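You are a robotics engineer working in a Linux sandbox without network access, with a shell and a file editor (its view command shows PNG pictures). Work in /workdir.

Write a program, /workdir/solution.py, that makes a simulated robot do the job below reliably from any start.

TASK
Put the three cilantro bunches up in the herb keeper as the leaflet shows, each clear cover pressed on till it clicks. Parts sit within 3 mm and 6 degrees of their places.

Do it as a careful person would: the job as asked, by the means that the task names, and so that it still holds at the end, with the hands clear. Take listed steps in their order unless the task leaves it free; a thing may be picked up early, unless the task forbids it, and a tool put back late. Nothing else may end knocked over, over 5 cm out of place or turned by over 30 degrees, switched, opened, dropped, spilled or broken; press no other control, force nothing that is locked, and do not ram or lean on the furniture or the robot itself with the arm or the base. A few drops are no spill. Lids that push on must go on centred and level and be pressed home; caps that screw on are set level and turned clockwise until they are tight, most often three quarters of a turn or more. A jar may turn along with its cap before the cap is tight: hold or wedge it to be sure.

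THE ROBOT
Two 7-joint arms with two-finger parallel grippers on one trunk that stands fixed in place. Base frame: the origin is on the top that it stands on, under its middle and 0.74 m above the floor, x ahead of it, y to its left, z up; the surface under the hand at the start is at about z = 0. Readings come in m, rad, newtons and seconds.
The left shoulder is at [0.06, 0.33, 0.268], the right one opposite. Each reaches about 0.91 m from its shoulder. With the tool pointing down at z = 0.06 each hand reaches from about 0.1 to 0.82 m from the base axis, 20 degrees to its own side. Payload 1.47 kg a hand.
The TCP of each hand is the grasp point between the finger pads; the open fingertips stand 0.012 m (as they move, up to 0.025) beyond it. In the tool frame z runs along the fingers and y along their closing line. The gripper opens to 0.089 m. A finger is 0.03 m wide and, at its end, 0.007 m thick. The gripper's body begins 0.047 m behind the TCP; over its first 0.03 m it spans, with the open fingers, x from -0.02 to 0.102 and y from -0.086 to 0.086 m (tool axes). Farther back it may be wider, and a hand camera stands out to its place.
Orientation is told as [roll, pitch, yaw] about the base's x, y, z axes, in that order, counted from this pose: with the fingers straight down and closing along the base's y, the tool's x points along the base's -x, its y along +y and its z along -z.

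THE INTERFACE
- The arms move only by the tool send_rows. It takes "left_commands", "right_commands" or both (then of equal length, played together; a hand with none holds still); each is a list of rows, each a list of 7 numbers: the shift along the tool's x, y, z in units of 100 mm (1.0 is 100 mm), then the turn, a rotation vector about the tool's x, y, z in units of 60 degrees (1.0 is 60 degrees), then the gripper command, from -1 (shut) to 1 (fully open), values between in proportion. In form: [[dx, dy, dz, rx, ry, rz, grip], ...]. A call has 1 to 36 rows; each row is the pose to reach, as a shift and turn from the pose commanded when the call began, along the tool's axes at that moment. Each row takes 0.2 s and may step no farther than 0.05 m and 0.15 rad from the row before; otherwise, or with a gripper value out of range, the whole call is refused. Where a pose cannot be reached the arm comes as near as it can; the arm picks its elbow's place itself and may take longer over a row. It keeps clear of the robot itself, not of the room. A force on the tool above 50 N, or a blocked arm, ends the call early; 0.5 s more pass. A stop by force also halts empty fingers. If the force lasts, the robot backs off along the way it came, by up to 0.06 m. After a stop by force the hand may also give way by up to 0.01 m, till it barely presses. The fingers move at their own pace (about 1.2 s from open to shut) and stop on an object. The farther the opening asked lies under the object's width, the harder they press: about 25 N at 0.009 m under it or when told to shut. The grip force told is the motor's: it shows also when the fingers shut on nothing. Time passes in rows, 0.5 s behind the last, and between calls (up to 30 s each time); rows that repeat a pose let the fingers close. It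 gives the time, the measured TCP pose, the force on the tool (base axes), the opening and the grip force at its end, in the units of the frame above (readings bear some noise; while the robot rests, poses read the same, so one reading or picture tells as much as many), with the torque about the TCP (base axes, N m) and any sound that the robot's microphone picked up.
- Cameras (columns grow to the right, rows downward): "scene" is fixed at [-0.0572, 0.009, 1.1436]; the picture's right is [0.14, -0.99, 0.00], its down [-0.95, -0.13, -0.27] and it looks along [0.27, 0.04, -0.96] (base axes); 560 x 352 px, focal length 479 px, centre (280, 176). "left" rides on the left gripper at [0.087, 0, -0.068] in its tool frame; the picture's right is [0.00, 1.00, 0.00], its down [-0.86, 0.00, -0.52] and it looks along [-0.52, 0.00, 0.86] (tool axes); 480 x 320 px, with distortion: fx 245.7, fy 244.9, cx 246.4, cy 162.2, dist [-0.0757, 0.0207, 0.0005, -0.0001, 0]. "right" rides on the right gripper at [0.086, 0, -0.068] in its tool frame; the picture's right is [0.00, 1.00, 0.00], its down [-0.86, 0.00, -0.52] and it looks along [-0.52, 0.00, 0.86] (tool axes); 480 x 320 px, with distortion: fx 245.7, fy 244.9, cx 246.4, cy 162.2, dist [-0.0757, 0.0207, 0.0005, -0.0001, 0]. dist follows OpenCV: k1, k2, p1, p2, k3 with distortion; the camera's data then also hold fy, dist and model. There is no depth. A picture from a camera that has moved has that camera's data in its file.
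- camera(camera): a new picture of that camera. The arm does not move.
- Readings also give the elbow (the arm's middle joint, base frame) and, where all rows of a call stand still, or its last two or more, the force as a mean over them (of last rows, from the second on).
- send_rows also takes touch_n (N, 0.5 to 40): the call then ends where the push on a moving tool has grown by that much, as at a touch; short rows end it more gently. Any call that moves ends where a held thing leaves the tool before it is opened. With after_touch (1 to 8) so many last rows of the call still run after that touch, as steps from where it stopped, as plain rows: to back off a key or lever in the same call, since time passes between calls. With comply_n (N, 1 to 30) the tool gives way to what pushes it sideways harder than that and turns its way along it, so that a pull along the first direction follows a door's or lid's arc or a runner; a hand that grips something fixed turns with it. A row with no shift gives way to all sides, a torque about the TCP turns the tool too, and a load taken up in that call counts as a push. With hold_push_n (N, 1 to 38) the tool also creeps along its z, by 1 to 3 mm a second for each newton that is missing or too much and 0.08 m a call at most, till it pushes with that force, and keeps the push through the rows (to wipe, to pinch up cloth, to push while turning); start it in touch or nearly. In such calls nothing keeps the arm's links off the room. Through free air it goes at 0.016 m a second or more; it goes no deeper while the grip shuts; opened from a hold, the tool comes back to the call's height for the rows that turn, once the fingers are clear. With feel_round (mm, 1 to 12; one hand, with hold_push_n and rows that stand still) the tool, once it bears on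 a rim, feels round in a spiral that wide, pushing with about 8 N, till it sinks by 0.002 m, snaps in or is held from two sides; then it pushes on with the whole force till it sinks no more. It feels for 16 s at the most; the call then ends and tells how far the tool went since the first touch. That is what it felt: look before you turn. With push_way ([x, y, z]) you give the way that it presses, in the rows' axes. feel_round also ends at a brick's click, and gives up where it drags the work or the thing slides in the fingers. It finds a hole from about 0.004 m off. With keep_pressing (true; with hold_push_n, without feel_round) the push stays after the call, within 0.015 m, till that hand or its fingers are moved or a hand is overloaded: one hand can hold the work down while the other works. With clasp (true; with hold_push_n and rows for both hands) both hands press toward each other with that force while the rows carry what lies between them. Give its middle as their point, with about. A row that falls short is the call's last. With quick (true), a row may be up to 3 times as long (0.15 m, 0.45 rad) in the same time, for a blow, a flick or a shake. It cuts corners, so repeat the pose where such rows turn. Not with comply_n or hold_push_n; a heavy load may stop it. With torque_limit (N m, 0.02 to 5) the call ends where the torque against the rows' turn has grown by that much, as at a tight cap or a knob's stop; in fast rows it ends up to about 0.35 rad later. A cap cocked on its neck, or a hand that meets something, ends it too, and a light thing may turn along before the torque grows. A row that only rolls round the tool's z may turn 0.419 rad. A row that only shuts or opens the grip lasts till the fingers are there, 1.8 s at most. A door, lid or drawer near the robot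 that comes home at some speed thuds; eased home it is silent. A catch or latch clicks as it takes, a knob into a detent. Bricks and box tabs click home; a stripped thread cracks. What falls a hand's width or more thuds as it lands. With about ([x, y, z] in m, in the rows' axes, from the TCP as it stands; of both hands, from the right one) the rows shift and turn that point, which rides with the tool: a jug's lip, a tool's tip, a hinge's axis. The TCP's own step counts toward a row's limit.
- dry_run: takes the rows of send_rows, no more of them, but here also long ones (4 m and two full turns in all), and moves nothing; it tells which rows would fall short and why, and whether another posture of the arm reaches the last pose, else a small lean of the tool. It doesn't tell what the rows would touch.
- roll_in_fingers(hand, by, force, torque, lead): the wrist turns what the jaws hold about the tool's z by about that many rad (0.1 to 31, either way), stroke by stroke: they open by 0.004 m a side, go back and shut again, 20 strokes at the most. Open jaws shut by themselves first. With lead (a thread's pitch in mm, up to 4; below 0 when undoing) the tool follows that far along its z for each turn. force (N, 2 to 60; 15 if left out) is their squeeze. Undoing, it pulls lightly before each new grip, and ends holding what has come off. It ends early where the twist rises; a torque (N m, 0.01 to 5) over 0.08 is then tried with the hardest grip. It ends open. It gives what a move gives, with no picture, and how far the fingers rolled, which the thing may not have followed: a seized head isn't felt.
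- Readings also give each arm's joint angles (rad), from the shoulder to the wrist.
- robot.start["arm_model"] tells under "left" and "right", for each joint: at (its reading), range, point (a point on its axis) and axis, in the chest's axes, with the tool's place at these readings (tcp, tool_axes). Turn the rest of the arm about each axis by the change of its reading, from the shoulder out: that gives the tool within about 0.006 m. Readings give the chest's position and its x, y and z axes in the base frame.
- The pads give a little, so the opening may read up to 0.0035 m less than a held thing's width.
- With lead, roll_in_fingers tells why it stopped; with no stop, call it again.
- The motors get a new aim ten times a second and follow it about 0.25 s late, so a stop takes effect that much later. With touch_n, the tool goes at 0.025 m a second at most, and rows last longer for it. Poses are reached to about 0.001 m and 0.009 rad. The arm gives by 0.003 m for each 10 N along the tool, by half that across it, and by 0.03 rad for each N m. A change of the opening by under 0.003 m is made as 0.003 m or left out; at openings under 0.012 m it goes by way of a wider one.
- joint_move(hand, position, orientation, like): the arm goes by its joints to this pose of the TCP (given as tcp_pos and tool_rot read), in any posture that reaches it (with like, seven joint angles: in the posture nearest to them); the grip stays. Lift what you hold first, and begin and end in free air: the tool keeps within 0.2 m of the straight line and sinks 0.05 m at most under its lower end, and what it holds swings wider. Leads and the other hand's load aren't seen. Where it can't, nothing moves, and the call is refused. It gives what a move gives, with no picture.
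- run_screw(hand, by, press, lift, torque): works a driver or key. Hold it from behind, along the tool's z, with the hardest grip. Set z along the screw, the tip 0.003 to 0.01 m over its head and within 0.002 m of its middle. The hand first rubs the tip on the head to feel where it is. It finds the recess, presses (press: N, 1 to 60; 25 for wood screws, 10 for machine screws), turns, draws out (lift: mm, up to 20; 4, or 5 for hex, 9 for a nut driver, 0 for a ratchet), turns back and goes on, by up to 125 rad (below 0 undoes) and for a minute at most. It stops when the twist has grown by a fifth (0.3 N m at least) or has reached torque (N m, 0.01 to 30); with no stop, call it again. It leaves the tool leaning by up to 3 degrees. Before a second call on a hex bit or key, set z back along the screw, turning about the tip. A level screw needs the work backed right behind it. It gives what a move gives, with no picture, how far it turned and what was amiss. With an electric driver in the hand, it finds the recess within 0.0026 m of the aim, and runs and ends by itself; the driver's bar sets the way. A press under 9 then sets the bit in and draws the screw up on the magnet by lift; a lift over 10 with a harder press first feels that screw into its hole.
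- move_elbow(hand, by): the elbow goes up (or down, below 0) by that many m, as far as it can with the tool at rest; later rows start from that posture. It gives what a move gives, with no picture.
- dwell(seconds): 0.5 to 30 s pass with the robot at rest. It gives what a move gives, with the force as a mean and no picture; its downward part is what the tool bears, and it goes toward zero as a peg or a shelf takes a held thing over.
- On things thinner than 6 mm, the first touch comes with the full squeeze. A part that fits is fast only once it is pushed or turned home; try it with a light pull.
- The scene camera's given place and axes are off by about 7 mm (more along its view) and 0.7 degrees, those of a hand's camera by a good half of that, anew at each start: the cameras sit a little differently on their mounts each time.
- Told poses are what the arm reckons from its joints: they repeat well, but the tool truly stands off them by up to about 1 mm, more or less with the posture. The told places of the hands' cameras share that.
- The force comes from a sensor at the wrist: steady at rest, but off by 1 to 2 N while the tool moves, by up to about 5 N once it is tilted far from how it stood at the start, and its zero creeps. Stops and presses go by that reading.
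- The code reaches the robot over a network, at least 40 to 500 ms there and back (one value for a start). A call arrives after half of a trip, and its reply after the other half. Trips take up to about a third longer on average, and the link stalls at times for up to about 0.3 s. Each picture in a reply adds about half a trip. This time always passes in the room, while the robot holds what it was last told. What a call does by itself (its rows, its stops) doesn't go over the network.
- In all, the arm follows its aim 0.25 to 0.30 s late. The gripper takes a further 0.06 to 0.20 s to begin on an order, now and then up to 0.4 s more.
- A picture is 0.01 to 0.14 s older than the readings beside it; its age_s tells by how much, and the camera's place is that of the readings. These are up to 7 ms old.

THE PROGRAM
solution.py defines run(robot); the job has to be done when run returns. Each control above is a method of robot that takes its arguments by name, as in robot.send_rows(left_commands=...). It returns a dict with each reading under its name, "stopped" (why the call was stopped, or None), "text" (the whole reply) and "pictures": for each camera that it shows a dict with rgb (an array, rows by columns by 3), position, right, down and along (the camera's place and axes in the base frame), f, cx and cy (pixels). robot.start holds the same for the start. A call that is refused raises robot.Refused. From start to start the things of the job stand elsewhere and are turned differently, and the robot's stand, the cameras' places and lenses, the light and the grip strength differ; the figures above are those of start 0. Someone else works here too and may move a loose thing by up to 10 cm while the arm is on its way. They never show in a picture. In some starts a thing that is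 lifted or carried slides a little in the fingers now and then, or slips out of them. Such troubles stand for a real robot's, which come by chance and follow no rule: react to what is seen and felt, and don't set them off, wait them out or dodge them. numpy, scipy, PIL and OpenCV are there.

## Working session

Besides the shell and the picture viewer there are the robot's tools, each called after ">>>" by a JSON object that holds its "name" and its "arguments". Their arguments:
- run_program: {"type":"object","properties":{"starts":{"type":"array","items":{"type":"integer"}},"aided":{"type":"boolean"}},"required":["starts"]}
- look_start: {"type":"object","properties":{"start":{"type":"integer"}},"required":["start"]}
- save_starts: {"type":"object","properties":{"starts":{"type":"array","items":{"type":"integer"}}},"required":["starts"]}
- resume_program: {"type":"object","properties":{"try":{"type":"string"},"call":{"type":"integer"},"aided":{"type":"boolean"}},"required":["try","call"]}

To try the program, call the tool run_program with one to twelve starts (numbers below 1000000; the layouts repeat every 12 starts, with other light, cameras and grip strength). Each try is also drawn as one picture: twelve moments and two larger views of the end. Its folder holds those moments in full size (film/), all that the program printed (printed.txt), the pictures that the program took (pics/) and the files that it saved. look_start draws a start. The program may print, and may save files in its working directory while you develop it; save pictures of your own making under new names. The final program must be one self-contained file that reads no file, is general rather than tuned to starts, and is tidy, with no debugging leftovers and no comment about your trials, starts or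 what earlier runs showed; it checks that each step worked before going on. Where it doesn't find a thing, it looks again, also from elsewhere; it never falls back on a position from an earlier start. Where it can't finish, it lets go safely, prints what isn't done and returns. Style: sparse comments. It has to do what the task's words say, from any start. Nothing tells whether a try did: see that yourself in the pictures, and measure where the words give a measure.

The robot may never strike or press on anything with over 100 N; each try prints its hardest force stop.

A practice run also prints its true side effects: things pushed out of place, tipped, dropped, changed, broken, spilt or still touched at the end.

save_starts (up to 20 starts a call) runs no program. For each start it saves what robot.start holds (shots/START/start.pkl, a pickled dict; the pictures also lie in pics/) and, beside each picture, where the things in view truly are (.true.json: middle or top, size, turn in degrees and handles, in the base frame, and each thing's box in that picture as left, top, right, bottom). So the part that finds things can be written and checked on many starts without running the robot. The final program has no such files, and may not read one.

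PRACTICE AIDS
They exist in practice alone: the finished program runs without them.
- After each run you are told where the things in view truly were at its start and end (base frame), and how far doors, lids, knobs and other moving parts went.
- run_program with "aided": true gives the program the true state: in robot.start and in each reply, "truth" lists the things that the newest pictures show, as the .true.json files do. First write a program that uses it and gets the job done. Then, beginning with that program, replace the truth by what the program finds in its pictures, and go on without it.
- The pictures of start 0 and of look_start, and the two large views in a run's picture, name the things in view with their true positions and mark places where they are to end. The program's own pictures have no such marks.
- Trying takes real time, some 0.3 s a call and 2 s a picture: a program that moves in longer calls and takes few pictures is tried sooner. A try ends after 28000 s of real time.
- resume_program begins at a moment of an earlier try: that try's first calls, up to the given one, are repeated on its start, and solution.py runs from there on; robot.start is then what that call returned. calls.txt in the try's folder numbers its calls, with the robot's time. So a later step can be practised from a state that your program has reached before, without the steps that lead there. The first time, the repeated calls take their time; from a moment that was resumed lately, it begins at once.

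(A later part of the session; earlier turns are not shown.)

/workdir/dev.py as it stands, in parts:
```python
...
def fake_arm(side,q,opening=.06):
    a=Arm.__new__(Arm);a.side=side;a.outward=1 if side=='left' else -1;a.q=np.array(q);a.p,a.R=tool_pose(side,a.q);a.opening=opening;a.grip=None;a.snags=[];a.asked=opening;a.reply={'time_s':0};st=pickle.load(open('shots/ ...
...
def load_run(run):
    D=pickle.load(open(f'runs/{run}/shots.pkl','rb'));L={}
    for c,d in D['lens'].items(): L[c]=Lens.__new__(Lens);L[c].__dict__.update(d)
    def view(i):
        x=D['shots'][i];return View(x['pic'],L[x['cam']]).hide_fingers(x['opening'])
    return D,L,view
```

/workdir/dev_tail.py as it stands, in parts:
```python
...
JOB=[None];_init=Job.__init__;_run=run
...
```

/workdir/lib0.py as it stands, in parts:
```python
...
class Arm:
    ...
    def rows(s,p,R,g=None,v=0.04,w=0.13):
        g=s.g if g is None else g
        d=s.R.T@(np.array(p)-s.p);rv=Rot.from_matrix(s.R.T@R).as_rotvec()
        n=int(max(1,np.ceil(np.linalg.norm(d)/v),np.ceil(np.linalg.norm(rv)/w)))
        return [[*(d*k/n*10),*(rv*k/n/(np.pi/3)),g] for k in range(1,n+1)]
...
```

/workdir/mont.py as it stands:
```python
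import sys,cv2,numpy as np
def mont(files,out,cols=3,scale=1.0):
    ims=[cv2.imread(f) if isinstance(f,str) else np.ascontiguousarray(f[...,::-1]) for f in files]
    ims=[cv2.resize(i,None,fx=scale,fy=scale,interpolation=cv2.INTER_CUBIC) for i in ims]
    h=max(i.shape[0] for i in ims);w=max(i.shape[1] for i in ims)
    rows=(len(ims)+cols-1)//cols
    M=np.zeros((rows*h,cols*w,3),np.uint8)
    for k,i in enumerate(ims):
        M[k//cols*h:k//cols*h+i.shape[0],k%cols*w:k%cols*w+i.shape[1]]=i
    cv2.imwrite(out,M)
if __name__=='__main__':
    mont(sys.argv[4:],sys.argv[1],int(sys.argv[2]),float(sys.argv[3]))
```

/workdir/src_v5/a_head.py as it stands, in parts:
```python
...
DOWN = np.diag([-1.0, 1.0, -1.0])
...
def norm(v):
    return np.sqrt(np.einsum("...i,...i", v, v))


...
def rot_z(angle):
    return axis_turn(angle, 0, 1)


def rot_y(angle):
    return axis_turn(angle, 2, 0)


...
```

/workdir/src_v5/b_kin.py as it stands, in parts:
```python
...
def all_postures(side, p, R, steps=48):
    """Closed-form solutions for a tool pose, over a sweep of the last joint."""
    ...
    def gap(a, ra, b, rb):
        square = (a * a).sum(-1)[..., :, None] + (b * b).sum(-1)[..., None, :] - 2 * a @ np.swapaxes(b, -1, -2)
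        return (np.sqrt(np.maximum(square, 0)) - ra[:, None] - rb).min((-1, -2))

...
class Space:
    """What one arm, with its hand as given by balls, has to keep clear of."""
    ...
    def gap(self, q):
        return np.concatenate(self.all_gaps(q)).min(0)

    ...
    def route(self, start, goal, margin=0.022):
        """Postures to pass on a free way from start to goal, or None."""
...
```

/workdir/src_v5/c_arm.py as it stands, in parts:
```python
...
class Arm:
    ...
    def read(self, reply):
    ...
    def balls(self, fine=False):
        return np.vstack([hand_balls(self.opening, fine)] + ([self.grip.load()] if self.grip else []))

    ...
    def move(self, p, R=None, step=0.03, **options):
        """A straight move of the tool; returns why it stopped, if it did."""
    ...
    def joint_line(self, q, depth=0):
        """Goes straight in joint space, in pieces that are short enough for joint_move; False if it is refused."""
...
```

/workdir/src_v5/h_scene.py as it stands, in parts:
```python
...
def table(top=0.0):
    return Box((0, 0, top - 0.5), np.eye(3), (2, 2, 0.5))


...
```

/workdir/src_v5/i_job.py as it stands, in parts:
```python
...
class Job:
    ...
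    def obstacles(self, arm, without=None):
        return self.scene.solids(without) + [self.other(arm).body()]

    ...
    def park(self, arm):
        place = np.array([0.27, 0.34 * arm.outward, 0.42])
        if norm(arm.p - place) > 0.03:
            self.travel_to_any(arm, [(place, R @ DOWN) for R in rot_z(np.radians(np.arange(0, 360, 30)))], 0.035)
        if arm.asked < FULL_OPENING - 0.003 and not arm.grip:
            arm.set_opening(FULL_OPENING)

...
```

```bash
cd /workdir && cat src/d_view.py src/e_keeper.py
```

```text
# ---------------------------------------------------------------- pictures

def ramp(value, low, high):
    return np.clip((value - low) / (high - low), 0, 1).astype(np.float32)


def sample(image, uv):
    """Values of an image at any array of pixel places; 0 outside."""
    flat = uv.reshape(-1, 2).astype(np.float32)
    padded = np.zeros((len(flat) // 512 + 1, 512, 2), np.float32)
    padded.reshape(-1, 2)[:len(flat)] = flat
    values = cv2.remap(image, padded, None, cv2.INTER_LINEAR)
    return values.reshape((-1,) + image.shape[2:])[:len(flat)].reshape(uv.shape[:-1] + image.shape[2:])


def camera_pose(picture):
    axes = np.stack([picture["right"], picture["down"], picture["along"]], -1)
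    return np.array(picture["position"], float), Rotation.from_matrix(axes).as_matrix()


class Lens:
    """A camera's told place on the tool at p, R, with its errors (place, turn, focal length) and its white."""

    def __init__(self, picture, p=np.zeros(3), R=np.eye(3)):
        eye, axes = camera_pose(picture)
        self.at, self.axes = (eye - p) @ R, R.T @ axes
        self.fix, self.white = np.zeros(7), np.ones(3)

    def tool_pose(self, eye, target, down):
        """The tool pose that has the camera at eye and the target a little above the picture's middle."""
        along = unit(target - eye)
        right = unit(np.cross(down, along))
        R = np.stack([right, np.cross(along, right), along], -1) @ turn(-0.12 * X) @ self.axes.T
        return eye - R @ self.at, R


def colour_map(make):
    """A map of a view that is worked out when it is needed, and kept for the latest views only."""
    return property(lru_cache(maxsize=6)(make))


def disc(size):
    return cv2.getStructuringElement(cv2.MORPH_ELLIPSE, (size, size))


class View:
    """A picture with its camera, and maps of the colours that tell the things apart."""

    def __init__(self, picture, lens):
        self.told_eye, self.told_axes = camera_pose(picture)
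        self.R = self.told_axes @ lens.axes.T
        self.p = self.told_eye - self.R @ lens.at
        self.told_focal = np.array([picture["f"], picture.get("fy") or picture["f"]])
        self.centre = np.array([picture["cx"], picture["cy"]]) - 0.5
        self.dist = picture["dist"] if picture.get("dist") is not None else np.zeros(5)
        self.raw, self.white = picture["rgb"], np.float32(lens.white)
        self.open = np.zeros(self.raw.shape[:2], np.float32)
        self.open[2:-2, 2:-2] = 1
        self.set_lens(lens.fix)

    def set_lens(self, fix):
        self.eye = self.told_eye + self.told_axes @ fix[:3]
        self.axes = self.told_axes @ turn(fix[3:6])
        self.focal = self.told_focal * (1 + fix[6])

    @colour_map
    def rgb(self):
        rgb = np.float32(self.raw) / self.white
        return cv2.GaussianBlur(rgb * np.float32(90 / np.median(rgb[..., 1])), (0, 0), 0.6)

    @colour_map
    def logs(self):
        return cv2.split(np.log(cv2.GaussianBlur(np.float32(self.raw) / self.white, (0, 0), 0.7) + 3))

    @colour_map
    def greenness(self):
        return self.logs[1] - self.logs[0]

    @colour_map
    def blueness(self):
        return self.logs[2] - self.logs[0]

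    @colour_map
    def warmth(self):
        return self.logs[1] - self.logs[2]

    @colour_map
    def shade(self):
        return -2 * (self.logs[0] + self.logs[1])

    @colour_map
    def green(self):
        return ramp(self.greenness, -0.1, 0.2) * ramp(self.warmth, 0.05, 0.2)

    @colour_map
    def emerald(self):
        return self.green * ramp(self.blueness, -0.45, -0.15)

    @colour_map
    def leafy(self):
        return self.green * ramp(self.warmth, 0.45, 0.75)

    @colour_map
    def pale(self):
        return ramp(self.blueness, -0.42, -0.18) * (1 - ramp(self.greenness, 0.08, 0.2))

    @colour_map
    def ruddy(self):
        return ramp(-self.greenness, 0.2, 0.5)

    @colour_map
    def ring(self):
        leafy = cv2.dilate(self.green * ramp(self.warmth, 0.75, 0.95), np.ones((5, 5)))
        narrow = cv2.morphologyEx(self.greenness, cv2.MORPH_TOPHAT, disc(19))
        return ramp(narrow, 0.07, 0.4) * ramp(self.warmth, 0, 0.1) * (1 - leafy)

    @colour_map
    def band(self):
        return ramp(-self.greenness, 0.3, 0.7) * cv2.morphologyEx(self.green, cv2.MORPH_CLOSE, disc(19))

    @colour_map
    def dark_line(self):
        return ramp(cv2.morphologyEx(self.shade, cv2.MORPH_TOPHAT, disc(9)), 0.16, 0.64)

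    def project(self, points):
        local = (points - self.eye.astype(points.dtype)) @ self.axes.astype(points.dtype)
        depth = np.maximum(local[..., 2], 1e-3)
        x, y = np.clip(local[..., 0] / depth, -2, 2), np.clip(local[..., 1] / depth, -2, 2)
        k1, k2, p1, p2, k3 = self.dist
        r2 = x * x + y * y
        gain = 1 + r2 * (k1 + r2 * (k2 + r2 * k3))
        bent = np.stack([x * gain + 2 * p1 * x * y + p2 * (r2 + 2 * x * x),
                         y * gain + p1 * (r2 + 2 * y * y) + 2 * p2 * x * y], -1)
        return bent * self.focal + self.centre

    def sees(self, points):
        return sample(self.open, self.project(points)) > 0.99

    def paint(self, image, corners, value, grow=0):
        """Fills the part of an image that a convex body covers."""
        corners = corners[(corners - self.eye) @ self.axes[:, 2] > 0.005]
        if len(corners) > 2:
            hull = cv2.convexHull(np.round(self.project(corners)).astype(np.int32))
            cv2.fillConvexPoly(image, hull, value)
            if grow:
                cv2.polylines(image, [hull], True, value, 2 * grow)

    def hide_fingers(self, opening):
        for pieces in (((0, 0, .008), (.04, 0, .015)), ((.036, 0, .03), (.06, -.004, .05))):
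            corners = np.array([(x, opening / 2 + y, finger_tip(opening) - back)
                                for back, *ys in pieces for y in ys for x in (-.015, .015)])
            for mirror in (np.eye(3), MIRROR):
                self.paint(self.open, self.p + corners @ mirror @ self.R.T, 0, 1)
        return self

    def hide_balls(self, balls, distance):
        """Hides what those balls cover that are nearer than the distance."""
        for centre, radius in zip(balls[:, :3], balls[:, 3]):
            ray = centre - self.eye
            if 1.2 * radius < norm(ray) < distance and unit(ray) @ self.axes[:, 2] > 0.35:
                self.paint(self.open, centre + circle(radius, 0, 10)[0] @ frame_about(unit(ray)).T, 0)

    def normals(self, points, tangents):
        uv = self.project(points)
        run = self.project(points + 1e-4 * tangents) - uv
        return uv, unit(np.stack([run[..., 1], -run[..., 0]], -1))

    def find_edges(self, image, uv, normal, reach, signed):
        """Offset along the normal, and strength, of the best edge near each place."""
        offsets = np.arange(-reach - 1.5, reach + 1.6, 0.5)
        across = uv[:, None] + offsets[:, None] * normal[:, None]
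        aside = np.stack([-normal[:, 1], normal[:, 0]], -1)[:, None]
        strip = sum(sample(image, across + k * aside) for k in (-1, 0, 1)) / 3
        slope = (strip[:, :-3] - strip[:, 3:]) / 1.5
        slope = np.maximum(slope, 0) if signed else norm(slope) if slope.ndim == 3 else np.abs(slope)
        offsets = offsets[:-3] + 0.75
        peak = (slope[:, 1:-1] >= slope[:, :-2]) & (slope[:, 1:-1] >= slope[:, 2:])
        best = (slope[:, 1:-1] * peak * np.exp(-0.5 * (offsets[1:-1] / reach) ** 2)).argmax(1) + 1
        rows = np.arange(len(uv))
        before, top, after = (slope[rows, best + k] for k in (-1, 0, 1))
        nudge = np.clip((after - before) / np.maximum(2 * (2 * top - before - after), 1e-6), -1, 1)
        usable = peak[rows, best - 1] & (sample(self.open, across[:, [0, len(offsets) // 2, -1]]).min(1) > 0.99)
        return offsets[best] + 0.5 * nudge, top * usable


def fit_edges(model, x, spread, stages, prior=None):
    """Moves the parameters x till the model's edges lie on those of the pictures.

    model.edges(x, channel) lists (view, local points, local tangents); model.place(x, view, local) puts them in the
    base frame. A stage is (channel, reach in pixels). Returns x and the share of the edges that were met."""
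    x, prior, met = np.array(x, float), np.array(x if prior is None else prior, float), 0.0
    for channel, reach in stages:
        found, count = [], 0
        for view, points, tangents in model.edges(x, channel):
            world = model.place(x, view, points)
            uv, normal = view.normals(world, (model.place(x, view, points + 1e-3 * tangents) - world) * 1e3)
            shown = sample(view.open, uv) > 0.99
            count += shown.sum()
            if shown.any():
                offset, strength = view.find_edges(getattr(view, channel), uv[shown], normal[shown], reach,
                                                   signed=channel != "rgb")
                weight = np.minimum(strength / EDGE_STRENGTH[channel], 1) ** 2
                found.append((view, points[shown], normal[shown], uv[shown] + offset[:, None] * normal[shown], weight))
        if count < 12:
            return x, 0.0
        weight = np.concatenate([f[4] for f in found])

        def misses(x):
            return np.concatenate([((v.project(model.place(x, v, p)) - at) * n).sum(-1) for v, p, n, at, _ in found])

        miss = misses(x)
        J = np.stack([(misses(x + 0.01 * step) - miss) * 100 for step in np.diag(spread)], -1)
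        move, scale = np.zeros(len(x)), max(0.3 * reach, 0.45)
        for _ in range(5):
            w = weight / (1 + ((miss + J @ move) / scale) ** 2) / (2 * scale) ** 2
            move = np.linalg.solve(J.T * w @ J + np.eye(len(x)), -J.T @ (w * miss) - (x - prior) / spread)
        x = x + move * spread
        met = float((weight * np.exp(-0.5 * ((miss + J @ move) / 0.7) ** 2)).sum() / count)
    return x, met


EDGE_STRENGTH = {"rgb": 5.0, "green": 0.15, "emerald": 0.15, "pale": 0.12, "ring": 0.1, "greenness": 0.045,
                 "shade": 0.14}


def circle(radius, height, count):
    around = heading(np.linspace(0, 2 * np.pi, count, endpoint=False))
    return around * radius + height * Z, np.cross(Z, around)


def line(a, b, count):
    return np.linspace(a, b, count + 2)[1:-1], np.tile(unit(np.subtract(b, a)), (count, 1))


def joined(curves):
    return tuple(map(np.concatenate, zip(*curves)))


def grid(*ticks):
    return np.stack(np.meshgrid(*ticks, indexing="ij"), -1).reshape(-1, len(ticks))


def plan_view(view, image, xs, ys, height):
    """An image as seen from straight above on a level plane, and where the view shows that plane."""
    uv = view.project(grid(xs, ys, [height]).astype(np.float32).reshape(len(xs), len(ys), 3))
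    return sample(image, uv), sample(view.open, uv)


def probe(views, low, high, step, patterns):
    """How well each pattern fits the pictures at each place of a level grid.

    A pattern lists (colour map, points, weight). Returns the places and the scores, a row for each pattern."""
    pad = int(max(np.abs(points[:, :2]).max() for pattern in patterns for _, points, _ in pattern) / step) + 1
    xs, ys = (np.arange(low[k] - pad * step, high[k] + (pad + 0.5) * step, step) for k in (0, 1))
    layers, scores = {}, np.zeros((len(patterns), len(xs) - 2 * pad, len(ys) - 2 * pad), np.float32)
    maps = {channel: [getattr(view, channel) for view in views] for channel in {row[0] for row in sum(patterns, [])}}
    for score, pattern in zip(scores, patterns):
        for channel, points, weight in pattern:
            for i, j, k in np.round(points / step).astype(int):
                if (channel, k) not in layers:
                    plans = np.array([plan_view(*pair, xs, ys, k * step) for pair in zip(views, maps[channel])])
                    layers[channel, k] = plans.prod(1).sum(0) / (plans[:, 1].sum(0) + 0.4)
                score += layers[channel, k][pad + i:, pad + j:][:score.shape[0], :score.shape[1]] * weight / len(points)
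    return grid(xs[pad:-pad], ys[pad:-pad], [0.0]), scores.reshape(len(patterns), -1)


# ---------------------------------------------------------------- the keeper base

BASE_HALF = np.array([0.045, 0.13, 0.016])
BASE_TOP = 0.032
SOCKET_STEP = 0.085
SOCKET_RADIUS = 0.025


class Keeper:
    """The base, given by x, y and yaw."""

    def __init__(self, pose):
        self.pose = np.array(pose, float)

    @property
    def centre(self):
        return np.r_[self.pose[:2], 0.0]

    def socket(self, slot):
        return self.centre + rot_z(self.pose[2]) @ Y * SOCKET_STEP * (1 - slot)

    def box(self):
        return Box(self.centre + BASE_HALF[2] * Z, rot_z(self.pose[2]), BASE_HALF)

    def refit(self, views, empty_slots, reaches=(3, 2, 1.5), spread=0.0015):
        """The base as these views show it, and how well they do."""
        x, met = fit_edges(KeeperFit(views, slots=empty_slots), np.r_[self.pose, 0],
                           np.array([1, 1, 4, 1]) * spread, [("rgb", reach) for reach in reaches])
        log("base from here", (x - np.r_[self.pose, 0]) * 1000, met)
        return Keeper(x[:3]), met

    def white(self, views):
        spots = np.array([(i, j, BASE_TOP) for i in (-0.035, 0.035) for j in np.linspace(-0.11, 0.11, 12)])
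        spots = spots @ rot_z(self.pose[2]).T + self.centre
        colour = np.median(np.vstack([sample(v.raw, v.project(spots))[v.sees(spots)] for v in views]), 0)
        return colour / max(colour[1], 1)


class KeeperFit:
    """Edges of the base and of the open fingers. Parameters: the base's pose and z, then the camera's errors."""

    def __init__(self, views, finger_views=(), slots=range(3)):
        self.views, self.finger_views = list(views), list(finger_views)
        corners = np.array([(1, 1), (-1, 1), (-1, -1), (1, -1), (1, 1)]) * (BASE_HALF[:2] - 0.0003)
        corners = np.c_[corners, np.full(5, BASE_TOP)]
        rim, around = circle(SOCKET_RADIUS, BASE_TOP, 36)
        self.base = joined([line(a, b, int(norm(b - a) / 0.006)) for a, b in zip(corners, corners[1:])]
                           + [(rim + (1 - slot) * SOCKET_STEP * Y, around) for slot in slots])
        half = joined([line((-.0149, .0449, .008), (-.0149, .0449, -.021), 12),
                       line((-.013, .0449, .0105), (.013, .0449, .0105), 10),
                       line((.0147, .0455, .0105), (.0147, .0515, .0105), 4),
                       line((.0147, .0526, .009), (.0147, .0526, -.002), 5)])
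        self.fingers = joined([half, (half[0] @ MIRROR, half[1] @ MIRROR)])

    def edges(self, x, channel):
        return [(view, *self.base) for view in self.views] + [(view, *self.fingers) for view in self.finger_views]

    def place(self, x, view, local):
        if len(x) > 4:
            view.set_lens(x[4:])
        if view in self.finger_views:
            return view.p + local @ view.R.T
        return local @ rot_z(x[2]).T + [x[0], x[1], x[3]]


def calibrate(keeper, lens, pictures):
    """Fits the base's pose and a hand camera's errors to pictures of the empty base; returns whether that worked."""
    views = [View(picture, lens).hide_fingers(FULL_OPENING) for picture in pictures]
    model = KeeperFit(views, [View(picture, lens) for picture in pictures])
    spread = np.array([.02, .02, .05, 1e-5, .004, .004, .008, .008, .008, .008, .012])
    x, met = fit_edges(model, np.r_[keeper.pose, np.zeros(8)], spread,
                       [("rgb", reach) for reach in (8, 7, 6, 5, 4, 3, 2, 1.5, 1.5)])
    log("calibrate", x, met)
    if met < 0.55:
        return False
    keeper.pose = x[:3]
    for view in views:
        view.set_lens(x[4:])
    lens.fix, lens.white = x[4:], keeper.white(views)
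    return True


def find_keeper(view, near, reach, yaws):
    """The place of the base in one view, and how well it matched."""
    step, half = 0.004, 39
    xs, ys = (near[k] + np.arange(-reach[k] - half * step, reach[k] + (half + 1) * step, step) for k in (0, 1))
    plan = plan_view(view, np.ascontiguousarray(view.rgb[..., 2]), xs, ys, BASE_TOP)[0]
    ticks = np.arange(-half, half + 1) * step
    cells = grid(ticks, ticks, [0.0]).reshape(len(ticks), len(ticks), 3)
    best = (np.r_[near[:2], 0.0], 0.0)
    for yaw in yaws:
        local = np.abs(cells @ rot_z(yaw))
        outside = (local[..., :2] - BASE_HALF[:2]).max(-1)
        hole = np.hypot(local[..., 0], np.minimum(local[..., 1], np.abs(local[..., 1] - SOCKET_STEP))) < SOCKET_RADIUS
        model = cv2.GaussianBlur(np.float32((outside < 0) - 0.5 * hole), (0, 0), 0.8)
        match = cv2.matchTemplate(plan, model, cv2.TM_CCOEFF_NORMED, mask=np.float32(outside < 0.018))
        match = np.where(np.abs(match) <= 1, match, 0)
        i, j = np.unravel_index(match.argmax(), match.shape)
        if match[i, j] > best[1]:
            best = (np.array([xs[i + half], ys[j + half], yaw]), float(match[i, j]))
    return best


# ---------------------------------------------------------------- the room

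EASEL = np.array([0.098, 0.21, 0.265])  # half depth, half width, height
CUP_BOARD, HERB_BOARD = np.array([[0.105, 0.135, 0.01], [0.15, 0.13, 0.01]])
COUNTER_TOP = 0.16


class Sheet:
    """A flat quadrangle of known shape that stands on the table, found by a colour; its pose is x, y, yaw."""

    def __init__(self, views, corners, channel, y_range=(-0.55, 0.55)):
        self.views = views
        self.border = joined([line(a, b, 24) for a, b in zip(corners, np.roll(corners, -1, 0))])
        rim = self.border[0][::3][self.border[0][::3, 2] < 0.15]
        outward = 0.016 * unit(rim - corners.mean(0))
        inside, outside = rim - outward, np.maximum(rim + outward, [-1, -1, 0])
        yaws = np.radians(np.arange(-36, 37, 4))
        places, scores = probe(views, (0.15, y_range[0]), (0.8, y_range[1]), 0.01,
                               [[(channel, inside @ R.T, 1), (channel, outside @ R.T, -1)] for R in rot_z(yaws)])
        k, i = np.unravel_index(scores.argmax(), scores.shape)
        self.pose, self.met = fit_edges(self, np.r_[places[i, :2], yaws[k]], np.array([.02, .02, .1]),
                                        [("rgb", reach) for reach in (10, 8, 6, 4, 3)])

    def edges(self, x, channel):
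        return [(view, *self.border) for view in self.views]

    def place(self, x, view, local):
        return local @ rot_z(x[2]).T + [x[0], x[1], 0]


class Easel(Sheet):
    """The leaflet's stand: a ridge roof whose printed side faces the robot."""

    def __init__(self, views, margin):
        super().__init__(views, np.array([(-1, -1, 0), (-1, 1, 0), (0, 1, 1), (0, -1, 1)]) * EASEL, "pale")
        self.margin = margin

    def distance(self, points):
        local = np.abs((points - [*self.pose[:2], 0]) @ rot_z(self.pose[2]))
        slope = (local[..., 0] * EASEL[2] + (local[..., 2] - EASEL[2]) * EASEL[0]) / norm(EASEL[::2])
        return corner_distance(np.maximum(slope, local[..., 2] - EASEL[2]), local[..., 1] - EASEL[1]) - self.margin


def find_board(views, half, y_range):
    board = Sheet(views, np.array([(-1, -1, 1), (-1, 1, 1), (1, 1, 1), (1, -1, 1)]) * half, "ruddy", y_range)
    log("board", board.pose, board.met)
    return Box([*board.pose[:2], 0], rot_z(board.pose[2]), half + [0.002, 0.002, 0])


def table_edge(views, outward):
    """The y at which the table's wood ends on one side."""
    xs, ys = np.arange(0.05, 0.7, 0.02), outward * np.arange(0.38, 0.75, 0.003)
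    rise = 0
    for view in views:
        pale, shown = plan_view(view, view.pale, xs, ys, 0)
        rise += ((pale[:, 4:] - pale[:, :-4]) * shown[:, 4:] * shown[:, :-4]).sum(0)
    return ys[rise.argmax() + 2]
```

```bash
cd /workdir && cat dev_tail.py mk.sh st.sh dev.py sim.py ed.py; ls runs | tail -30
```

```text
# dev
import pickle,traceback,time
LOGF=open('log.txt','w');SAVED=[];TRUTH=[None];T0=time.process_time()
NAMES={'cup':'keeper cup','stem holder':'stem holder','bunch':'cilantro bunch','cover':'clear cover'}
NT=[0];MAXTROUBLE=6;MAXTIME=2300
class Abort(Exception): pass
def log(*a):
    def f(x):
        if isinstance(x,np.ndarray): return np.round(x,4 if np.abs(x).max(initial=0)<1.0001 else 1).tolist()
        if isinstance(x,(float,np.floating)): return round(float(x),4)
        if isinstance(x,str) and 'tcp_pos' in x: return '|'.join(l for l in x.split('\n') if not l.startswith(('left_','right_','chest','time_s')) and 'joints allow' not in l)
        return x
    print(*map(f,a),file=LOGF,flush=True)
    if a[0]=='TROUBLE':
        NT[0]+=1
        if NT[0]>MAXTROUBLE: raise Abort('troubles')
def report_part(tag,p):
    T=TRUTH[0]
    if not T: return
    m=p.at((p.kind.low+p.kind.high)/2);T=[t for t in T if t['name']==NAMES[p.kind.name]]
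    if T:
        t=min(T,key=lambda t:norm(m-t['centre']));log('   TRUE',tag,p.kind.name,t['centre'],'tilt',t['tilt'],'est-true',np.round((m-t['centre'])*1000,1).tolist(),round(np.degrees(angle_between(p.axis,Z)),1))
def report(scene):
    log('loose',' '.join('%s(%d,%d,%d|%d|%.2f)'%(p.kind.name[:2],*np.round(p.centre*1000),round(np.degrees(angle_between(p.axis,Z))),p.met) for p in scene.loose),'cpu',round(time.process_time()-T0))
SNAPS=[]
def snap():
    j=JOB[0];c=j.scene
    SNAPS.append(dict(q={a.side:a.q for a in j.arms},keeper=c.keeper.pose,eye=c.scene_eye,edges=c.edges,easel=c.easel.pose,boards=[(b.centre,b.R,b.half) for b in c.boards+c.rails],
        loose=[(p.kind.name,p.centre,p.axis) for p in c.loose],slots=[[k.name for k in s] for s in c.slots]));log('  snap',len(SNAPS)-1)
_choose=Job.choose
def _c(s,kind): snap();return _choose(s,kind)
Job.choose=_c
class Spy:
    def __init__(s,r): s.r=r;s.n=0;s.hard='';s.old={}
    def __getattr__(s,k):
        f=getattr(s.r,k)
        if k in('start','Refused'): return f
        def g(**a):
            r=f(**a);s.n+=1
            if r.get('time_s',0)>MAXTIME: raise Abort('time')
            if r.get('truth'):
                TRUTH[0]=r['truth']['things'] if isinstance(r['truth'],dict) else r['truth']
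                for t in TRUTH[0]:
                    c=np.array(t['centre']);old=s.old.get(t['name'],[])
                    if old and min(norm(c-o) for o in old)>.0015 and c[2]<.045 and k!='camera': log('  MOVED call',s.n,k,t['name'],c,t['tilt'])
                for t in TRUTH[0]: s.old.setdefault(t['name'],[]).append(np.array(t['centre'])) if not any(norm(np.array(t['centre'])-o)<.0015 for o in s.old.get(t['name'],[])) else 0
            if k=='camera':
                A=[x for x in JOB[0].arms if x.side==a['camera']]
                SAVED.append(dict(call=s.n,cam=a['camera'],pic=r['pictures'][a['camera']],truth=TRUTH[0],opening=A[0].opening if A else None,q={x.side:x.q for x in JOB[0].arms},openings={x.side:x.opening for x in JOB[0].arms}));log('  pic',len(SAVED)-1,'call',s.n)
            for l in r.get('text','').split('\n'):
                if l.startswith('heard') or (l.startswith('hardest') and l!=s.hard): log('  NOTE call',s.n,l)
                if l.startswith('hardest'): s.hard=l
            if r.get('stopped') and 'as was asked' not in r['stopped']: log('  STOP call',s.n,k,r['stopped'],r['left_joint angles'],r['right_joint angles'])
            return r
        return g
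JOB=[None];_init=Job.__init__;_run=run
def _i(s,robot): _init(s,robot);JOB[0]=s
Job.__init__=_i
def run(robot):
    try: _run(Spy(robot))
    except Exception: log(traceback.format_exc());print('EXC',traceback.format_exc().splitlines()[-1])
    finally:
        import resource;j=JOB[0];log('end cpu',time.process_time()-T0,'MB',resource.getrusage(0).ru_maxrss//1024,'t',max(a.reply['time_s'] for a in j.arms))
        pickle.dump(dict(shots=SAVED,snaps=SNAPS,lens={a.side:dict(a.lens.__dict__) for a in j.arms},start=robot.start['pictures'],keeper=j.scene.keeper and j.scene.keeper.pose),open('shots.pkl','wb'))
#!/bin/sh
cd /workdir; cat src/*.py dev_tail.py $1 > solution.py; python3 -m py_compile solution.py
#!/bin/sh
# short status of a run
for d in runs/$1_start*; do echo "== $d"; grep -n "TROUBLE\|STOP\|hardest\|no watcher\|no way\|lay down\|^end\|^top\|^pressed\|down again\|on leaves\|Error\|^slots" $d/log.txt | cut -c1-${2:-130}; done
import sys,time,pickle,glob,json
for f in sorted(glob.glob('src/*.py')): exec(compile(open(f).read(),f,'exec'))
np.set_printoptions(precision=4,suppress=True,linewidth=170)
from mont import mont
VERB=[True]
def log(*a):
    if VERB[0]: print(*[np.round(x,4).tolist() if isinstance(x,np.ndarray) else round(float(x),4) if isinstance(x,(float,np.floating)) else x for x in a])
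report=report_part=lambda *a:None
def things(r):
    T=r['truth'];return T['things'] if isinstance(T,dict) else T
def load(s,run='007'):
    S=pickle.load(open(f'runs/{run}_start{s}/shots.pkl','rb'));st=pickle.load(open(f'shots/{s}/start.pkl','rb'))
    L={c:Arm(type('R',(),{'start':st}),c).lens for c in SIDES};sc=st['pictures']['scene'];L['scene']=Lens(sc)
    pose,q=find_keeper(View(sc,L['scene']),[.35,0],[.15,.2],np.radians([-3,0,3]));pose,q=find_keeper(View(S[0]['pic'],L['right']),pose,[.04,.04],pose[2]+np.radians([-4,-2,0,2,4]));K=Keeper(pose)
    for c in ('right','left'): calibrate(K,L[c],[x['pic'] for x in S if x['cam']==c and x['tag']=='cal'])
    for x in S:
        x['view']=View(x['pic'],L[x['cam']])
        if x['cam']!='scene': x['view'].hide_fingers(.0888)
    return S,K,L
def draw(v,pts,centre=None,half=60,K=4,img=None):
    im=np.clip((v.rgb if img is None else img)*1.3,0,255).astype(np.uint8)[...,::-1]
    if centre is None: o=np.zeros(2);im=cv2.resize(im,None,fx=K,fy=K,interpolation=cv2.INTER_CUBIC)
    else:
        o=np.round(v.project(centre))-half;im=cv2.resize(cv2.getRectSubPix(np.ascontiguousarray(im),(2*half+1,2*half+1),tuple(map(float,o+half))),None,fx=K,fy=K,interpolation=cv2.INTER_CUBIC)
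    for u in (v.project(pts)-o+.5)*K-.5 if len(pts) else []:
        cv2.circle(im,tuple(np.round(np.clip(u,-1e4,1e4)).astype(int).tolist()),1,(255,0,255),-1)
    return im
KN={k.name:k for k in KINDS}
def fake_arm(side,q,opening=.06):
    a=Arm.__new__(Arm);a.side=side;a.outward=1 if side=='left' else -1;a.q=np.array(q);a.p,a.R=tool_pose(side,a.q);a.opening=opening;a.grip=None;a.snags=[];a.asked=opening;a.reply={'time_s':0};st=pickle.load(open('shots/0/start.pkl','rb'));a.lens=Arm(type('R',(),{'start':st}),side).lens;return a
def restore(s):
    j=Job.__new__(Job);j.left,j.right=j.arms=[fake_arm(c,s['q'][c]) for c in SIDES]
    sc=j.scene=Scene.__new__(Scene);sc.keeper=Keeper(s['keeper']);sc.scene_eye=np.array(s['eye']);sc.edges=s['edges']
    e=sc.easel=Easel.__new__(Easel);e.pose=np.array(s['easel']);e.margin=.004
    B=[Box(*b) for b in s['boards']];sc.boards,sc.rails=B[:2],B[2:];sc.clicked=set();sc.loose=[Part(KN[n],np.array(c),np.array(a)) for n,c,a in s['loose']]
    sc.slots=[[KN[n] for n in k] for k in s['slots']];sc.standing={}
    j.round,j.doubted,j.unfound=0,None,0;j.tries=dict.fromkeys(KINDS,0);sc.lost_at=sc.keeper.centre
    for a in j.arms:
        def jl(q,a=a): a.q=q;a.p,a.R=tool_pose(a.side,q);return True
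        def so(o,a=a): a.opening=a.asked=o
        a.joint_line=jl;a.set_opening=so
    return j
def load_run(run):
    D=pickle.load(open(f'runs/{run}/shots.pkl','rb'));L={}
    for c,d in D['lens'].items(): L[c]=Lens.__new__(Lens);L[c].__dict__.update(d)
    def view(i):
        x=D['shots'][i];return View(x['pic'],L[x['cam']]).hide_fingers(x['opening'])
    return D,L,view
exec(open('dev.py').read())
def slide(arm,p,R=None):
    R=arm.R if R is None else R
    for x in straight(arm.p,p):
        arm.q=follow(arm.side,arm.q,x,R);assert np.isfinite(arm.q).all()
    arm.p,arm.R=tool_pose(arm.side,arm.q)
def fake(j):
    def take(arm,part,grip,pick):
        arm.set_opening(pick.opening)
        if not j.travel(arm,pick.postures): raise Trouble('no way to pick')
        slide(arm,pick.p);arm.grip=grip;arm.set_opening(grip.width);j.scene.loose.remove(part);slide(arm,pick.end)
        print('  take',arm.side,part.kind.name,part.centre.round(2),'grip %.2f pick %.2f'%(grip.cost,pick.cost),grip.held.axis.round(2),end=' ')
    def put_up(arm,slot,put):
        j.park(j.other(arm))
        if not j.travel(arm,put.postures): raise Trouble('no way to put')
        w=j.post_watcher(arm,put);slide(arm,put.p);j.scene.slots[slot].append(arm.grip.held.kind);arm.grip=None;arm.set_opening(put.opening);slide(arm,put.end)
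        print('slot',slot,'put %.2f'%put.cost,put.R[:,2].round(2),'' if w else 'NO WATCHER',end=' ')
    def lay_down(arm,places):
        for place in places:
            put=Put(arm,j.obstacles(arm),place,arm.grip,.11).best()
            if put and j.travel(arm,put.postures):
                slide(arm,put.p);arm.grip=None;arm.set_opening(put.opening);slide(arm,put.end);j.scene.loose.append(place);print('LAY',place.centre.round(2),place.axis.round(1),end=' ');return
        raise Trouble('no place')
    j.take,j.put_up,j.lay_down,j.look_closely=take,put_up,lay_down,lambda k:None
    return j
def play(snap):
    j=fake(restore(snap));VERB[0]=False
    for kind in KINDS:
        if kind is BUNCH: t=time.time();print('  runs',[round(j.scene.roll_to_edge(p),3) for p in j.scene.loose_parts(COVER)]);j.secure_cover();print('%.0fs'%(time.time()-t))
        for _ in range(6):
            if not j.scene.open_slots(kind): break
            t=time.time()
            try: j.bring(kind)
            except Trouble as e: print('TROUBLE',e);return j
            print('%.0fs'%(time.time()-t),flush=True)
    return j
if __name__=='__main__':
    for run in sys.argv[1:]:
        print(run);play(load_run(run)[0]['snaps'][0])
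def rep(f,a,b,n=1):
    s=open('src/'+f).read();assert s.count(a)==n,(f,s.count(a),a[:60]);open('src/'+f,'w').write(s.replace(a,b))
def between(f,a,b,new):
    s=open('src/'+f).read();i=s.index(a);j=s.index(b,i) if b else len(s);open('src/'+f,'w').write(s[:i]+new+s[j:])
022_start9
023_start9
024_start12
024_start13
024_start14
024_start15
024_start16
024_start17
024_start18
024_start19
024_start20
024_start21
024_start22
024_start23
028_start105
028_start114
028_start118
028_start121
028_start128
028_start129
028_start13
028_start143
029_start114
029_start118
029_start121
029_start122
029_start127
029_start128
029_start129
029_start143
```

```bash
cd /workdir && grep -n -B12 -A8 "STOP" runs/029_start143/log.txt | cut -c1-260 | head -90; ls runs/029_start143; head -5 runs/029_start143/calls.txt
```

```text
117-take left cup [0.2717, 0.1104, 0.0376] [0.0019, 0.0068, 1.0] grip [0.0, 0.0, 0.0211] [0.0, 0.0, -1.0] costs 0.0 0.296 R [-0.0019, -0.0068, -1.0] [-0.766, 0.6428, -0.0029]
118-travel left 1 miss 0.0159 t 171.2
119-  pic 32 call 91
120-confirm cup [0.2718, 0.1105, 0.0403] [-0.007, 0.0067, 1.0] 1 met 0.7459 0.9116
121-   TRUE before cup [0.272, 0.11, 0.039] tilt 0 est-true [0.0, 0.3, -0.1] 0.3
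122-at part [-0.2881, 0.5503, -0.7164] [-0.2, -0.1, -0.1]
123-shut 0.0549 19.6 [-1.1, 0.2, 2.8]
124-lifted 0.0549 16.8 [-0.5, -0.3, -0.6]
125-refused 1 [0.2, 0.2, 0.9, 2.0, 1.3, -0.1, 2.1] [0.4, 1.0, 1.2, 1.4, 2.2, -1.3, 1.4]
126-refused 2 [0.2, 0.2, 0.9, 2.0, 1.3, -0.1, 2.1] [0.3, 0.6, 1.0, 1.7, 1.8, -0.7, 1.8]
127-travel left 1 miss 0.0299 t 194.1
128-put 1 0.5756 [0.0, 0.0, -1.0] [-0.9848, 0.1736, 0.0]
129:  STOP call 104 joint_move stopped (right hand): the force on the tool passed its limit at 50 N (the readings are from after the stop); the commanded pose is now the measured one [0.377, 0.995, 1.14, 1.379, 2.241, -1.326, 1.372] [-0.588, -0.929, -0.12, 1.6
130-TROUBLE the arm was stopped on its way: stopped (right hand): the force on the tool passed its limit at 50 N (the readings are from after the stop); the commanded pose is now the measured one [0.0022, -0.5763, 0.694]
131-travel right 2 miss 0.0066 t 229.6
132-travel left 1 miss 0.0047 t 232.4
133-lay down [0.28, 0.167, 0.039] [0.0, 0.0, 1.0]
134-  MOVED call 110 send_rows keeper cup [0.28, 0.167, 0.039] 1
135-travel left 2 miss 0.0078 t 253.3
136-travel right 3 miss 0.0626 t 270.9
137-  pic 33 call 123
138-loose st(390,108,26|0|0.68) bu(283,-367,30|87|0.55) bu(283,-442,27|89|0.52) bu(283,-291,29|89|0.53) co(438,-331,36|89|0.62) co(442,-524,34|90|0.54) co(494,-220,37|91|0.51) cu(260,416,27|84|0.74) st(373,377,24|22|0.79) st(345,295,28|0|0.82) cu(280,167,39|0|
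139-  NOTE call 125 hardest press of base, trunk or arm so far: 45 N
140:  STOP call 125 joint_move stopped (right hand): the arm was blocked; the commanded pose is now the measured one [-0.66, -0.881, 0.269, 2.129, 0.216, 1.871, 1.672] [-1.328, -0.009, -1.22, 1.819, -0.901, 2.651, 1.721]
141-TROUBLE the arm was stopped on its way: stopped (right hand): the arm was blocked; the commanded pose is now the measured one [-0.1861, -0.3204, 0.4856]
142-loose st(390,108,26|0|0.68) bu(283,-367,30|87|0.55) bu(283,-442,27|89|0.52) bu(283,-291,29|89|0.53) co(438,-331,36|89|0.62) co(442,-524,34|90|0.54) co(494,-220,37|91|0.51) cu(260,416,27|84|0.74) st(373,377,24|22|0.79) st(345,295,28|0|0.82) cu(280,167,39|0|
143-travel right 4 miss 0.0073 t 314.6
144-travel left 1 miss 0.0106 t 316.3
145-  pic 34 call 133
146-travel left 1 miss 0.0181 t 318.6
147-  pic 35 call 135
148-travel left 1 miss 0.0082 t 320.5
--
175-put 1 0.4344 [0.0, 0.0, -1.0] [-0.0, -1.0, 0.0]
176-travel right 3 miss 0.0072 t 367.2
177-watcher [-0.5226, -0.7404, 0.4226] 0.29 across 0.5736 sight 0.0156 behind 1.0
178-  pic 41 call 159
179-  pic 42 call 160
180-cocked 0.5696 0.0115
181-held fits 0.5599 0.2301 [-0.1, -0.3, 5.4] 0.2173
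182-hold [0.1056, 0.9066, -0.5508] 0.5139
183-   TRUE held cup [0.35, -0.075, 0.104] tilt 0 est-true [-0.2, 0.7, 1.4] 0.3
184-base from here [-0.5, 0.6, 1.2, -2.5] 0.3191
185-down [0.6, 0.6, 16.9] [0.5, -0.4, -0.3]
186-  MOVED call 163 send_rows keeper cup [0.35, -0.074, 0.044] 1
187:  STOP call 163 send_rows stopped in row 3 (left hand): it sank and bears again, or is held from two sides; the commanded pose is now the measured one [0.63, 0.864, 0.574, 1.379, 2.646, -1.04, 2.904] [-0.003, -0.323, -0.374, 2.752, -2.351, -0.918, -1.471]
188-push 8 {'feel_round': 4} [0.3508, -0.0764, 0.0641] [-0.5, 0.2, 0.6] the left tool went since the first touch: [0.0011, -0.0012, -0.0016]|hardest press of base, trunk or arm so far: 45 N|stops so far: 2, the hardest at 50 N|stopped in row 3 (left hand): it 
189-down again [1.5, -0.8, -0.5] [-0.5, 0.2, 0.6]
190-  pic 43 call 166
191-  pic 44 call 167
192-   TRUE put cup [0.35, -0.074, 0.043] tilt 0 est-true [-2.1, -0.4, -2.9] 1.1
193-seated cup 0.4473 0.1132 [-0.0021, 0.0011, -0.0029] [-0.0029, 0.019, 0.9998]
194-travel right 3 miss 0.0141 t 400.0
195-travel left 1 miss 0.022 t 404.4
--
290-put 1 0.7105 [0.2549, -0.0449, -0.9659] [-0.9513, 0.1677, -0.2588]
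291-no way right 1
292-travel right 1 miss 0.0088 t 589.6
293-watcher [0.7744, -0.4709, 0.4226] 0.23 across 0.3634 sight 0.0136 behind 1.0
294-  pic 63 call 253
295-  pic 64 call 254
296-cocked 0.5074 0.9618
297-held fits 0.4721 0.3244 [-2.0, 0.2, -1.0] 0.749
298-hold [2.7, -0.8, -0.3] 2.5611
299-   TRUE held stem holder [0.351, -0.075, 0.134] tilt 0 est-true [1.5, -0.7, 0.7] 2.6
300-base from here [0.1, -0.7, 1.2, -2.1] 0.5212
301-down [0.5, 0.2, 7.6] [0.6, -0.4, -0.1]
302:  STOP call 257 send_rows stopped in row 3 (left hand): it sank and bears again, or is held from two sides; the commanded pose is now the measured one [1.81, 0.246, -0.801, 2.327, -0.124, 0.431, -2.161] [0.318, 0.162, -0.04, 1.936, 0.405, 1.454, 0.695]
303-push 8 {'feel_round': 4} [0.3464, -0.0754, 0.0971] [0.3, -0.5, 0.7] the left tool went since the first touch: [0.0008, 0.0012, -0.0089]|hardest press of base, trunk or arm so far: 45 N|stops so far: 2, the hardest at 50 N|stopped in row 3 (left hand): it s
304-down again [1.3, -0.5, -2.5] [0.3, -0.5, 0.7]
305-  MOVED call 258 send_rows keeper cup [0.349, -0.075, 0.043] 0
306-  pic 65 call 260
307-  pic 66 call 261
308-   TRUE put stem holder [0.348, -0.074, 0.064] tilt 0 est-true [2.2, -0.8, -1.1] 0.7
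309-seated stem holder 0.5827 0.6429 [0.0002, 0.0007, -0.0011] [-0.0108, -0.0074, 0.9999]
310-travel left 1 miss 0.0138 t 606.0
--
349-take right cover [0.4424, -0.5245, 0.0338] [0.6275, 0.7786, -0.0025] grip [-0.0299, 0.0, 0.0307] [0.8192, 0.0, -0.5736] costs 1.995 1.046 R [-0.4719, -0.3589, -0.8053] [0.4356, 0.6992, -0.5669]
350-travel right 2 miss 0.0607 t 670.3
351-  pic 75 call 297
352-confirm cover [0.4403, -0.5225, 0.0378] [0.6196, 0.7846, 0.0226] 1 met 0.5598 0.1877
353-   TRUE before cover [0.472, -0.479, 0.038] tilt 90 est-true [2.7, -4.1, -3.2] 90.3
354-at part [0.4829, -0.077, -0.1017] [0.2, 1.0, 0.2]
355-  MOVED call 300 send_rows clear cover [0.475, -0.481, 0.038] 90
356-  MOVED call 301 send_rows clear cover [0.461, -0.26, 0.038] 90
357-  MOVED call 301 send_rows clear cover [0.393, -0.384, 0.038] 90
358-shut 0.0556 24.6 [-0.6, 2.2, 1.4]
359-lifted 0.0556 24.5 [0.5, 1.4, -0.5]
360-  MOVED call 303 joint_move clear cover [0.691, -0.407, 0.028] 90
361:  STOP call 303 joint_move stopped (right hand): the held thing left the tool; the commanded pose is now the measured one [0.972, -0.995, -0.403, 2.107, -0.363, 1.965, -1.497] [0.935, 0.342, -1.126, 1.888, 0.145, 1.127, -0.302]
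calls.txt
film
film.png
log.txt
pics
printed.txt
shots.pkl
solution.py
1 1.6 s send_rows
2 3.3 s send_rows
3 5.1 s joint_move
4 6.6 s joint_move
5 6.7 s camera
```

```bash
cd /workdir && grep -h "^travel" runs/029_*/log.txt | awk '{n[$3]++; if($5>0.1) m[$3]++; if($5>0.3) k[$3]++} END{for(i in n) print i,n[i],m[i],k[i]}'; grep -h "^travel" runs/029_*/log.txt | awk '$5>0.2'|head -40; grep -c refused runs/029_*/log.txt
```

```text
1 978 72 
2 169 11 
3 40 4 
4 10  
5 2  
travel right 1 miss 0.2139 t 606.2
runs/029_start114/log.txt:4
runs/029_start118/log.txt:4
runs/029_start121/log.txt:2
runs/029_start122/log.txt:11
runs/029_start127/log.txt:2
runs/029_start128/log.txt:8
runs/029_start129/log.txt:0
runs/029_start143/log.txt:3
```

```bash
cd /workdir && grep "STOP call 104" runs/029_start143/log.txt | cut -c180-; sed -n 98,128p runs/029_start143/calls.txt | tr '\n' ';'; echo; cat > t.py <<'E'
exec(open('sim.py').read())
D,L,view=load_run('029_start143')
for i in (31,32,33,34): print(i,D['shots'][i]['call'],D['shots'][i]['q'])
for k,s in enumerate(D['snaps'][:3]): print(k,s['q'],s['edges'])
E
python3 t.py
```

```text
[0.377, 0.995, 1.14, 1.379, 2.241, -1.326, 1.372] [-0.588, -0.929, -0.12, 1.6, -0.819, 1.761, 0.173]
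98 191.4 s joint_move;99 192.6 s joint_move;100 194.1 s joint_move;101 214.4 s joint_move;102 219.4 s joint_move;103 221.8 s joint_move;104 223.6 s joint_move;105 224.8 s dwell;106 227.5 s joint_move;107 229.6 s joint_move;108 232.4 s joint_move;109 236.5 s send_rows;110 241.3 s send_rows;111 242.6 s send_rows;112 244.6 s send_rows;113 245.8 s dwell;114 250.6 s joint_move;115 253.3 s joint_move;116 254.6 s send_rows;117 262.8 s joint_move;118 264.2 s joint_move;119 266.1 s joint_move;120 267.7 s joint_move;121 269.0 s joint_move;122 270.9 s joint_move;123 271.1 s camera;124 297.4 s joint_move;125 299.1 s joint_move;126 300.2 s dwell;127 301.4 s dwell;128 308.2 s joint_move;
31 87 {'left': array([-0.442, -1.045,  0.518,  2.855,  0.112,  1.311,  2.445]), 'right': array([-0.449, -0.845,  0.183,  2.135,  0.141,  1.841,  1.283])}
32 91 {'left': array([ 0.056, -0.623,  0.733,  2.704,  0.492,  0.984,  2.843]), 'right': array([-0.449, -0.845,  0.183,  2.135,  0.141,  1.841,  1.283])}
33 123 {'left': array([-0.66 , -0.881,  0.269,  2.129,  0.216,  1.869,  1.67 ]), 'right': array([-0.803, -0.185, -2.532,  2.674,  1.077,  2.527,  0.302])}
34 133 {'left': array([-0.517, -0.503,  0.784,  2.576, -0.152,  1.323,  1.681]), 'right': array([-0.356, -0.84 ,  0.141,  2.138,  0.108,  1.833,  1.861])}
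0 {'left': array([-2.393,  0.927,  2.803,  2.121, -0.284,  1.904, -0.084]), 'right': array([-0.761, -0.501,  1.194,  2.389, -0.3  ,  1.061,  1.491])} (np.float64(0.44600000000000006), np.float64(-0.5930000000000002))
1 {'left': array([-0.442, -1.045,  0.518,  2.855,  0.112,  1.311,  2.445]), 'right': array([-0.449, -0.845,  0.183,  2.135,  0.141,  1.841,  1.283])} (np.float64(0.44600000000000006), np.float64(-0.5930000000000002))
2 {'left': array([ 2.402, -0.754, -1.693,  1.911,  2.789, -1.299,  2.463]), 'right': array([-0.356, -0.84 ,  0.141,  2.138,  0.108,  1.833,  1.861])} (np.float64(0.44600000000000006), np.float64(-0.5930000000000002))
```

```bash
cd /workdir && cat > x2.py <<'E'

def run(robot):
    import pickle
    job=Job(robot);JOB[0]=job;sc=job.scene;sc.edges=(0.42,-0.45);rows=[]
    for a in job.arms: a.move(np.r_[a.p[:2],max(a.p[2],.38)])
    for a in job.arms: job.park(a)
    rng=np.random.default_rng(int(abs(job.left.p[0])*1e6)%1000+int(robot.start['left_tcp_pos'][1]*1e4))
    js=Arm.joint_step
    def spy(s,q):
        q0=s.q.copy();t0=robot.dwell(seconds=0.5)['time_s']
        try: js(s,q);rows.append((s.side,q0,q,s.q.copy(),s.reply['time_s']-t0,s.reply['text'][-300:]))
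        except robot.Refused as e: rows.append((s.side,q0,q,None,0,str(e)));raise
        except Trouble as e: rows.append((s.side,q0,q,s.q.copy(),-1,str(e)));raise
        finally: pickle.dump(rows,open('rows.pkl','wb'))
    Arm.joint_step=spy
    a=job.right
    while len(rows)<220:
        p=np.array([rng.uniform(.15,.55),rng.uniform(-.3,.05),rng.uniform(.36,.5)]);tilt=rng.uniform(0,1.4)
        R=rot_z(rng.uniform(0,7))@rot_y(tilt)@rot_z(rng.uniform(0,7))@DOWN
        Q=all_postures(a.side,p,R,30)
        if not len(Q): continue
        sp=Space(a.side,job.obstacles(a)+[table(.25)],a.balls(True))
        Q=Q[sp.gap(Q)>.03]
        if not len(Q): continue
        q=Q[rng.integers(len(Q))] if rng.random()<.5 else Q[norm(Q-a.q).argmin()]
        way=sp.route(a.q,q,.03)
        if way:
            try:
                for s in way:
                    if not a.joint_line(s) or np.abs(a.q-s).max()>.3: break
            except Trouble as e: print(e)
    print('ok')
E
./mk.sh x2.py
```

```text
(no output)
```

>>> {"name": "run_program", "arguments": {"starts": [143,0], "aided": true}}

```text
start 143: the simulator could not run this start; take another

start 0: the simulator could not run this start; take another
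```

```bash
cd /workdir; free -m; ls runs | tail -4; ps aux --sort=-rss | head -5 | cut -c1-150; ls -la runs/030* 2>/dev/null | head -20; df -h /workdir | tail -1
```

```text
               total        used        free      shared  buff/cache   available
Mem:            3984         323        3703          13         162        3661
Swap:              0           0           0
029_start129
029_start143
030_start0
030_start143
USER       PID %CPU %MEM    VSZ   RSS TTY      STAT START   TIME COMMAND
root         1  0.2  0.2  63160 12224 ?        S<Ll 06:00   1:59 /process_api --firecracker-init --addr 0.0.0.0:2024 --max-ws-buffer-size 32768 --bloc
agent    24921  0.0  0.1   7112  4236 ?        R    20:23   0:00 ps aux --sort=-rss
agent      440  0.0  0.0   6216  3732 ?        Ss   06:00   0:01 bash /dev/fd/3
runs/030_start0:
total 124
drwxr-xr-x  4 agent agent   4096 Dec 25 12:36 .
drwxr-xr-x 73 agent agent   4096 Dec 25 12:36 ..
drwxr-xr-x  2 agent agent   4096 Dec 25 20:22 .link
-rw-r--r--  1 agent agent     66 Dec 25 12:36 log.txt
drwxr-xr-x  2 agent agent   4096 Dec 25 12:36 pics
-rw-r--r--  1 agent agent      0 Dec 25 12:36 printed.txt
-rw-r--r--  1 agent agent 104105 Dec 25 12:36 solution.py

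runs/030_start143:
total 124
drwxr-xr-x  4 agent agent   4096 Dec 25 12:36 .
drwxr-xr-x 73 agent agent   4096 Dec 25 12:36 ..
drwxr-xr-x  2 agent agent   4096 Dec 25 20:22 .link
-rw-r--r--  1 agent agent     66 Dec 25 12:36 log.txt
drwxr-xr-x  2 agent agent   4096 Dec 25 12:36 pics
-rw-r--r--  1 agent agent      0 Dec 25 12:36 printed.txt
-rw-r--r--  1 agent agent 104105 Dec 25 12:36 solution.py
/dev/vda        252G  5.6G   76G   7% /
```

```bash
cd /workdir && cat runs/030_start0/log.txt; ls runs/030_start0; cat > t.py <<'E'
exec(open('dev.py').read())
a=fake_arm('right',[-0.449,-0.845,0.183,2.135,0.141,1.841,1.283])
sp=Space('right',[table(.25)],a.balls(True));rng=np.random.default_rng(0);best=-1
for _ in range(200):
    p=np.array([rng.uniform(.15,.55),rng.uniform(-.3,.05),rng.uniform(.36,.5)])
    Q=all_postures('right',p,rot_z(rng.uniform(0,7))@rot_y(rng.uniform(0,1.4))@DOWN,30)
    if len(Q): best=max(best,sp.gap(Q).max())
print('best gap over table(.25):',best)
E
timeout 60 python3 t.py
```

```text
travel left 1 miss 0.0177 t 4.8
travel right 4 miss 0.0661 t 13.4
log.txt
pics
printed.txt
solution.py
best gap over table(.25): -0.065
```

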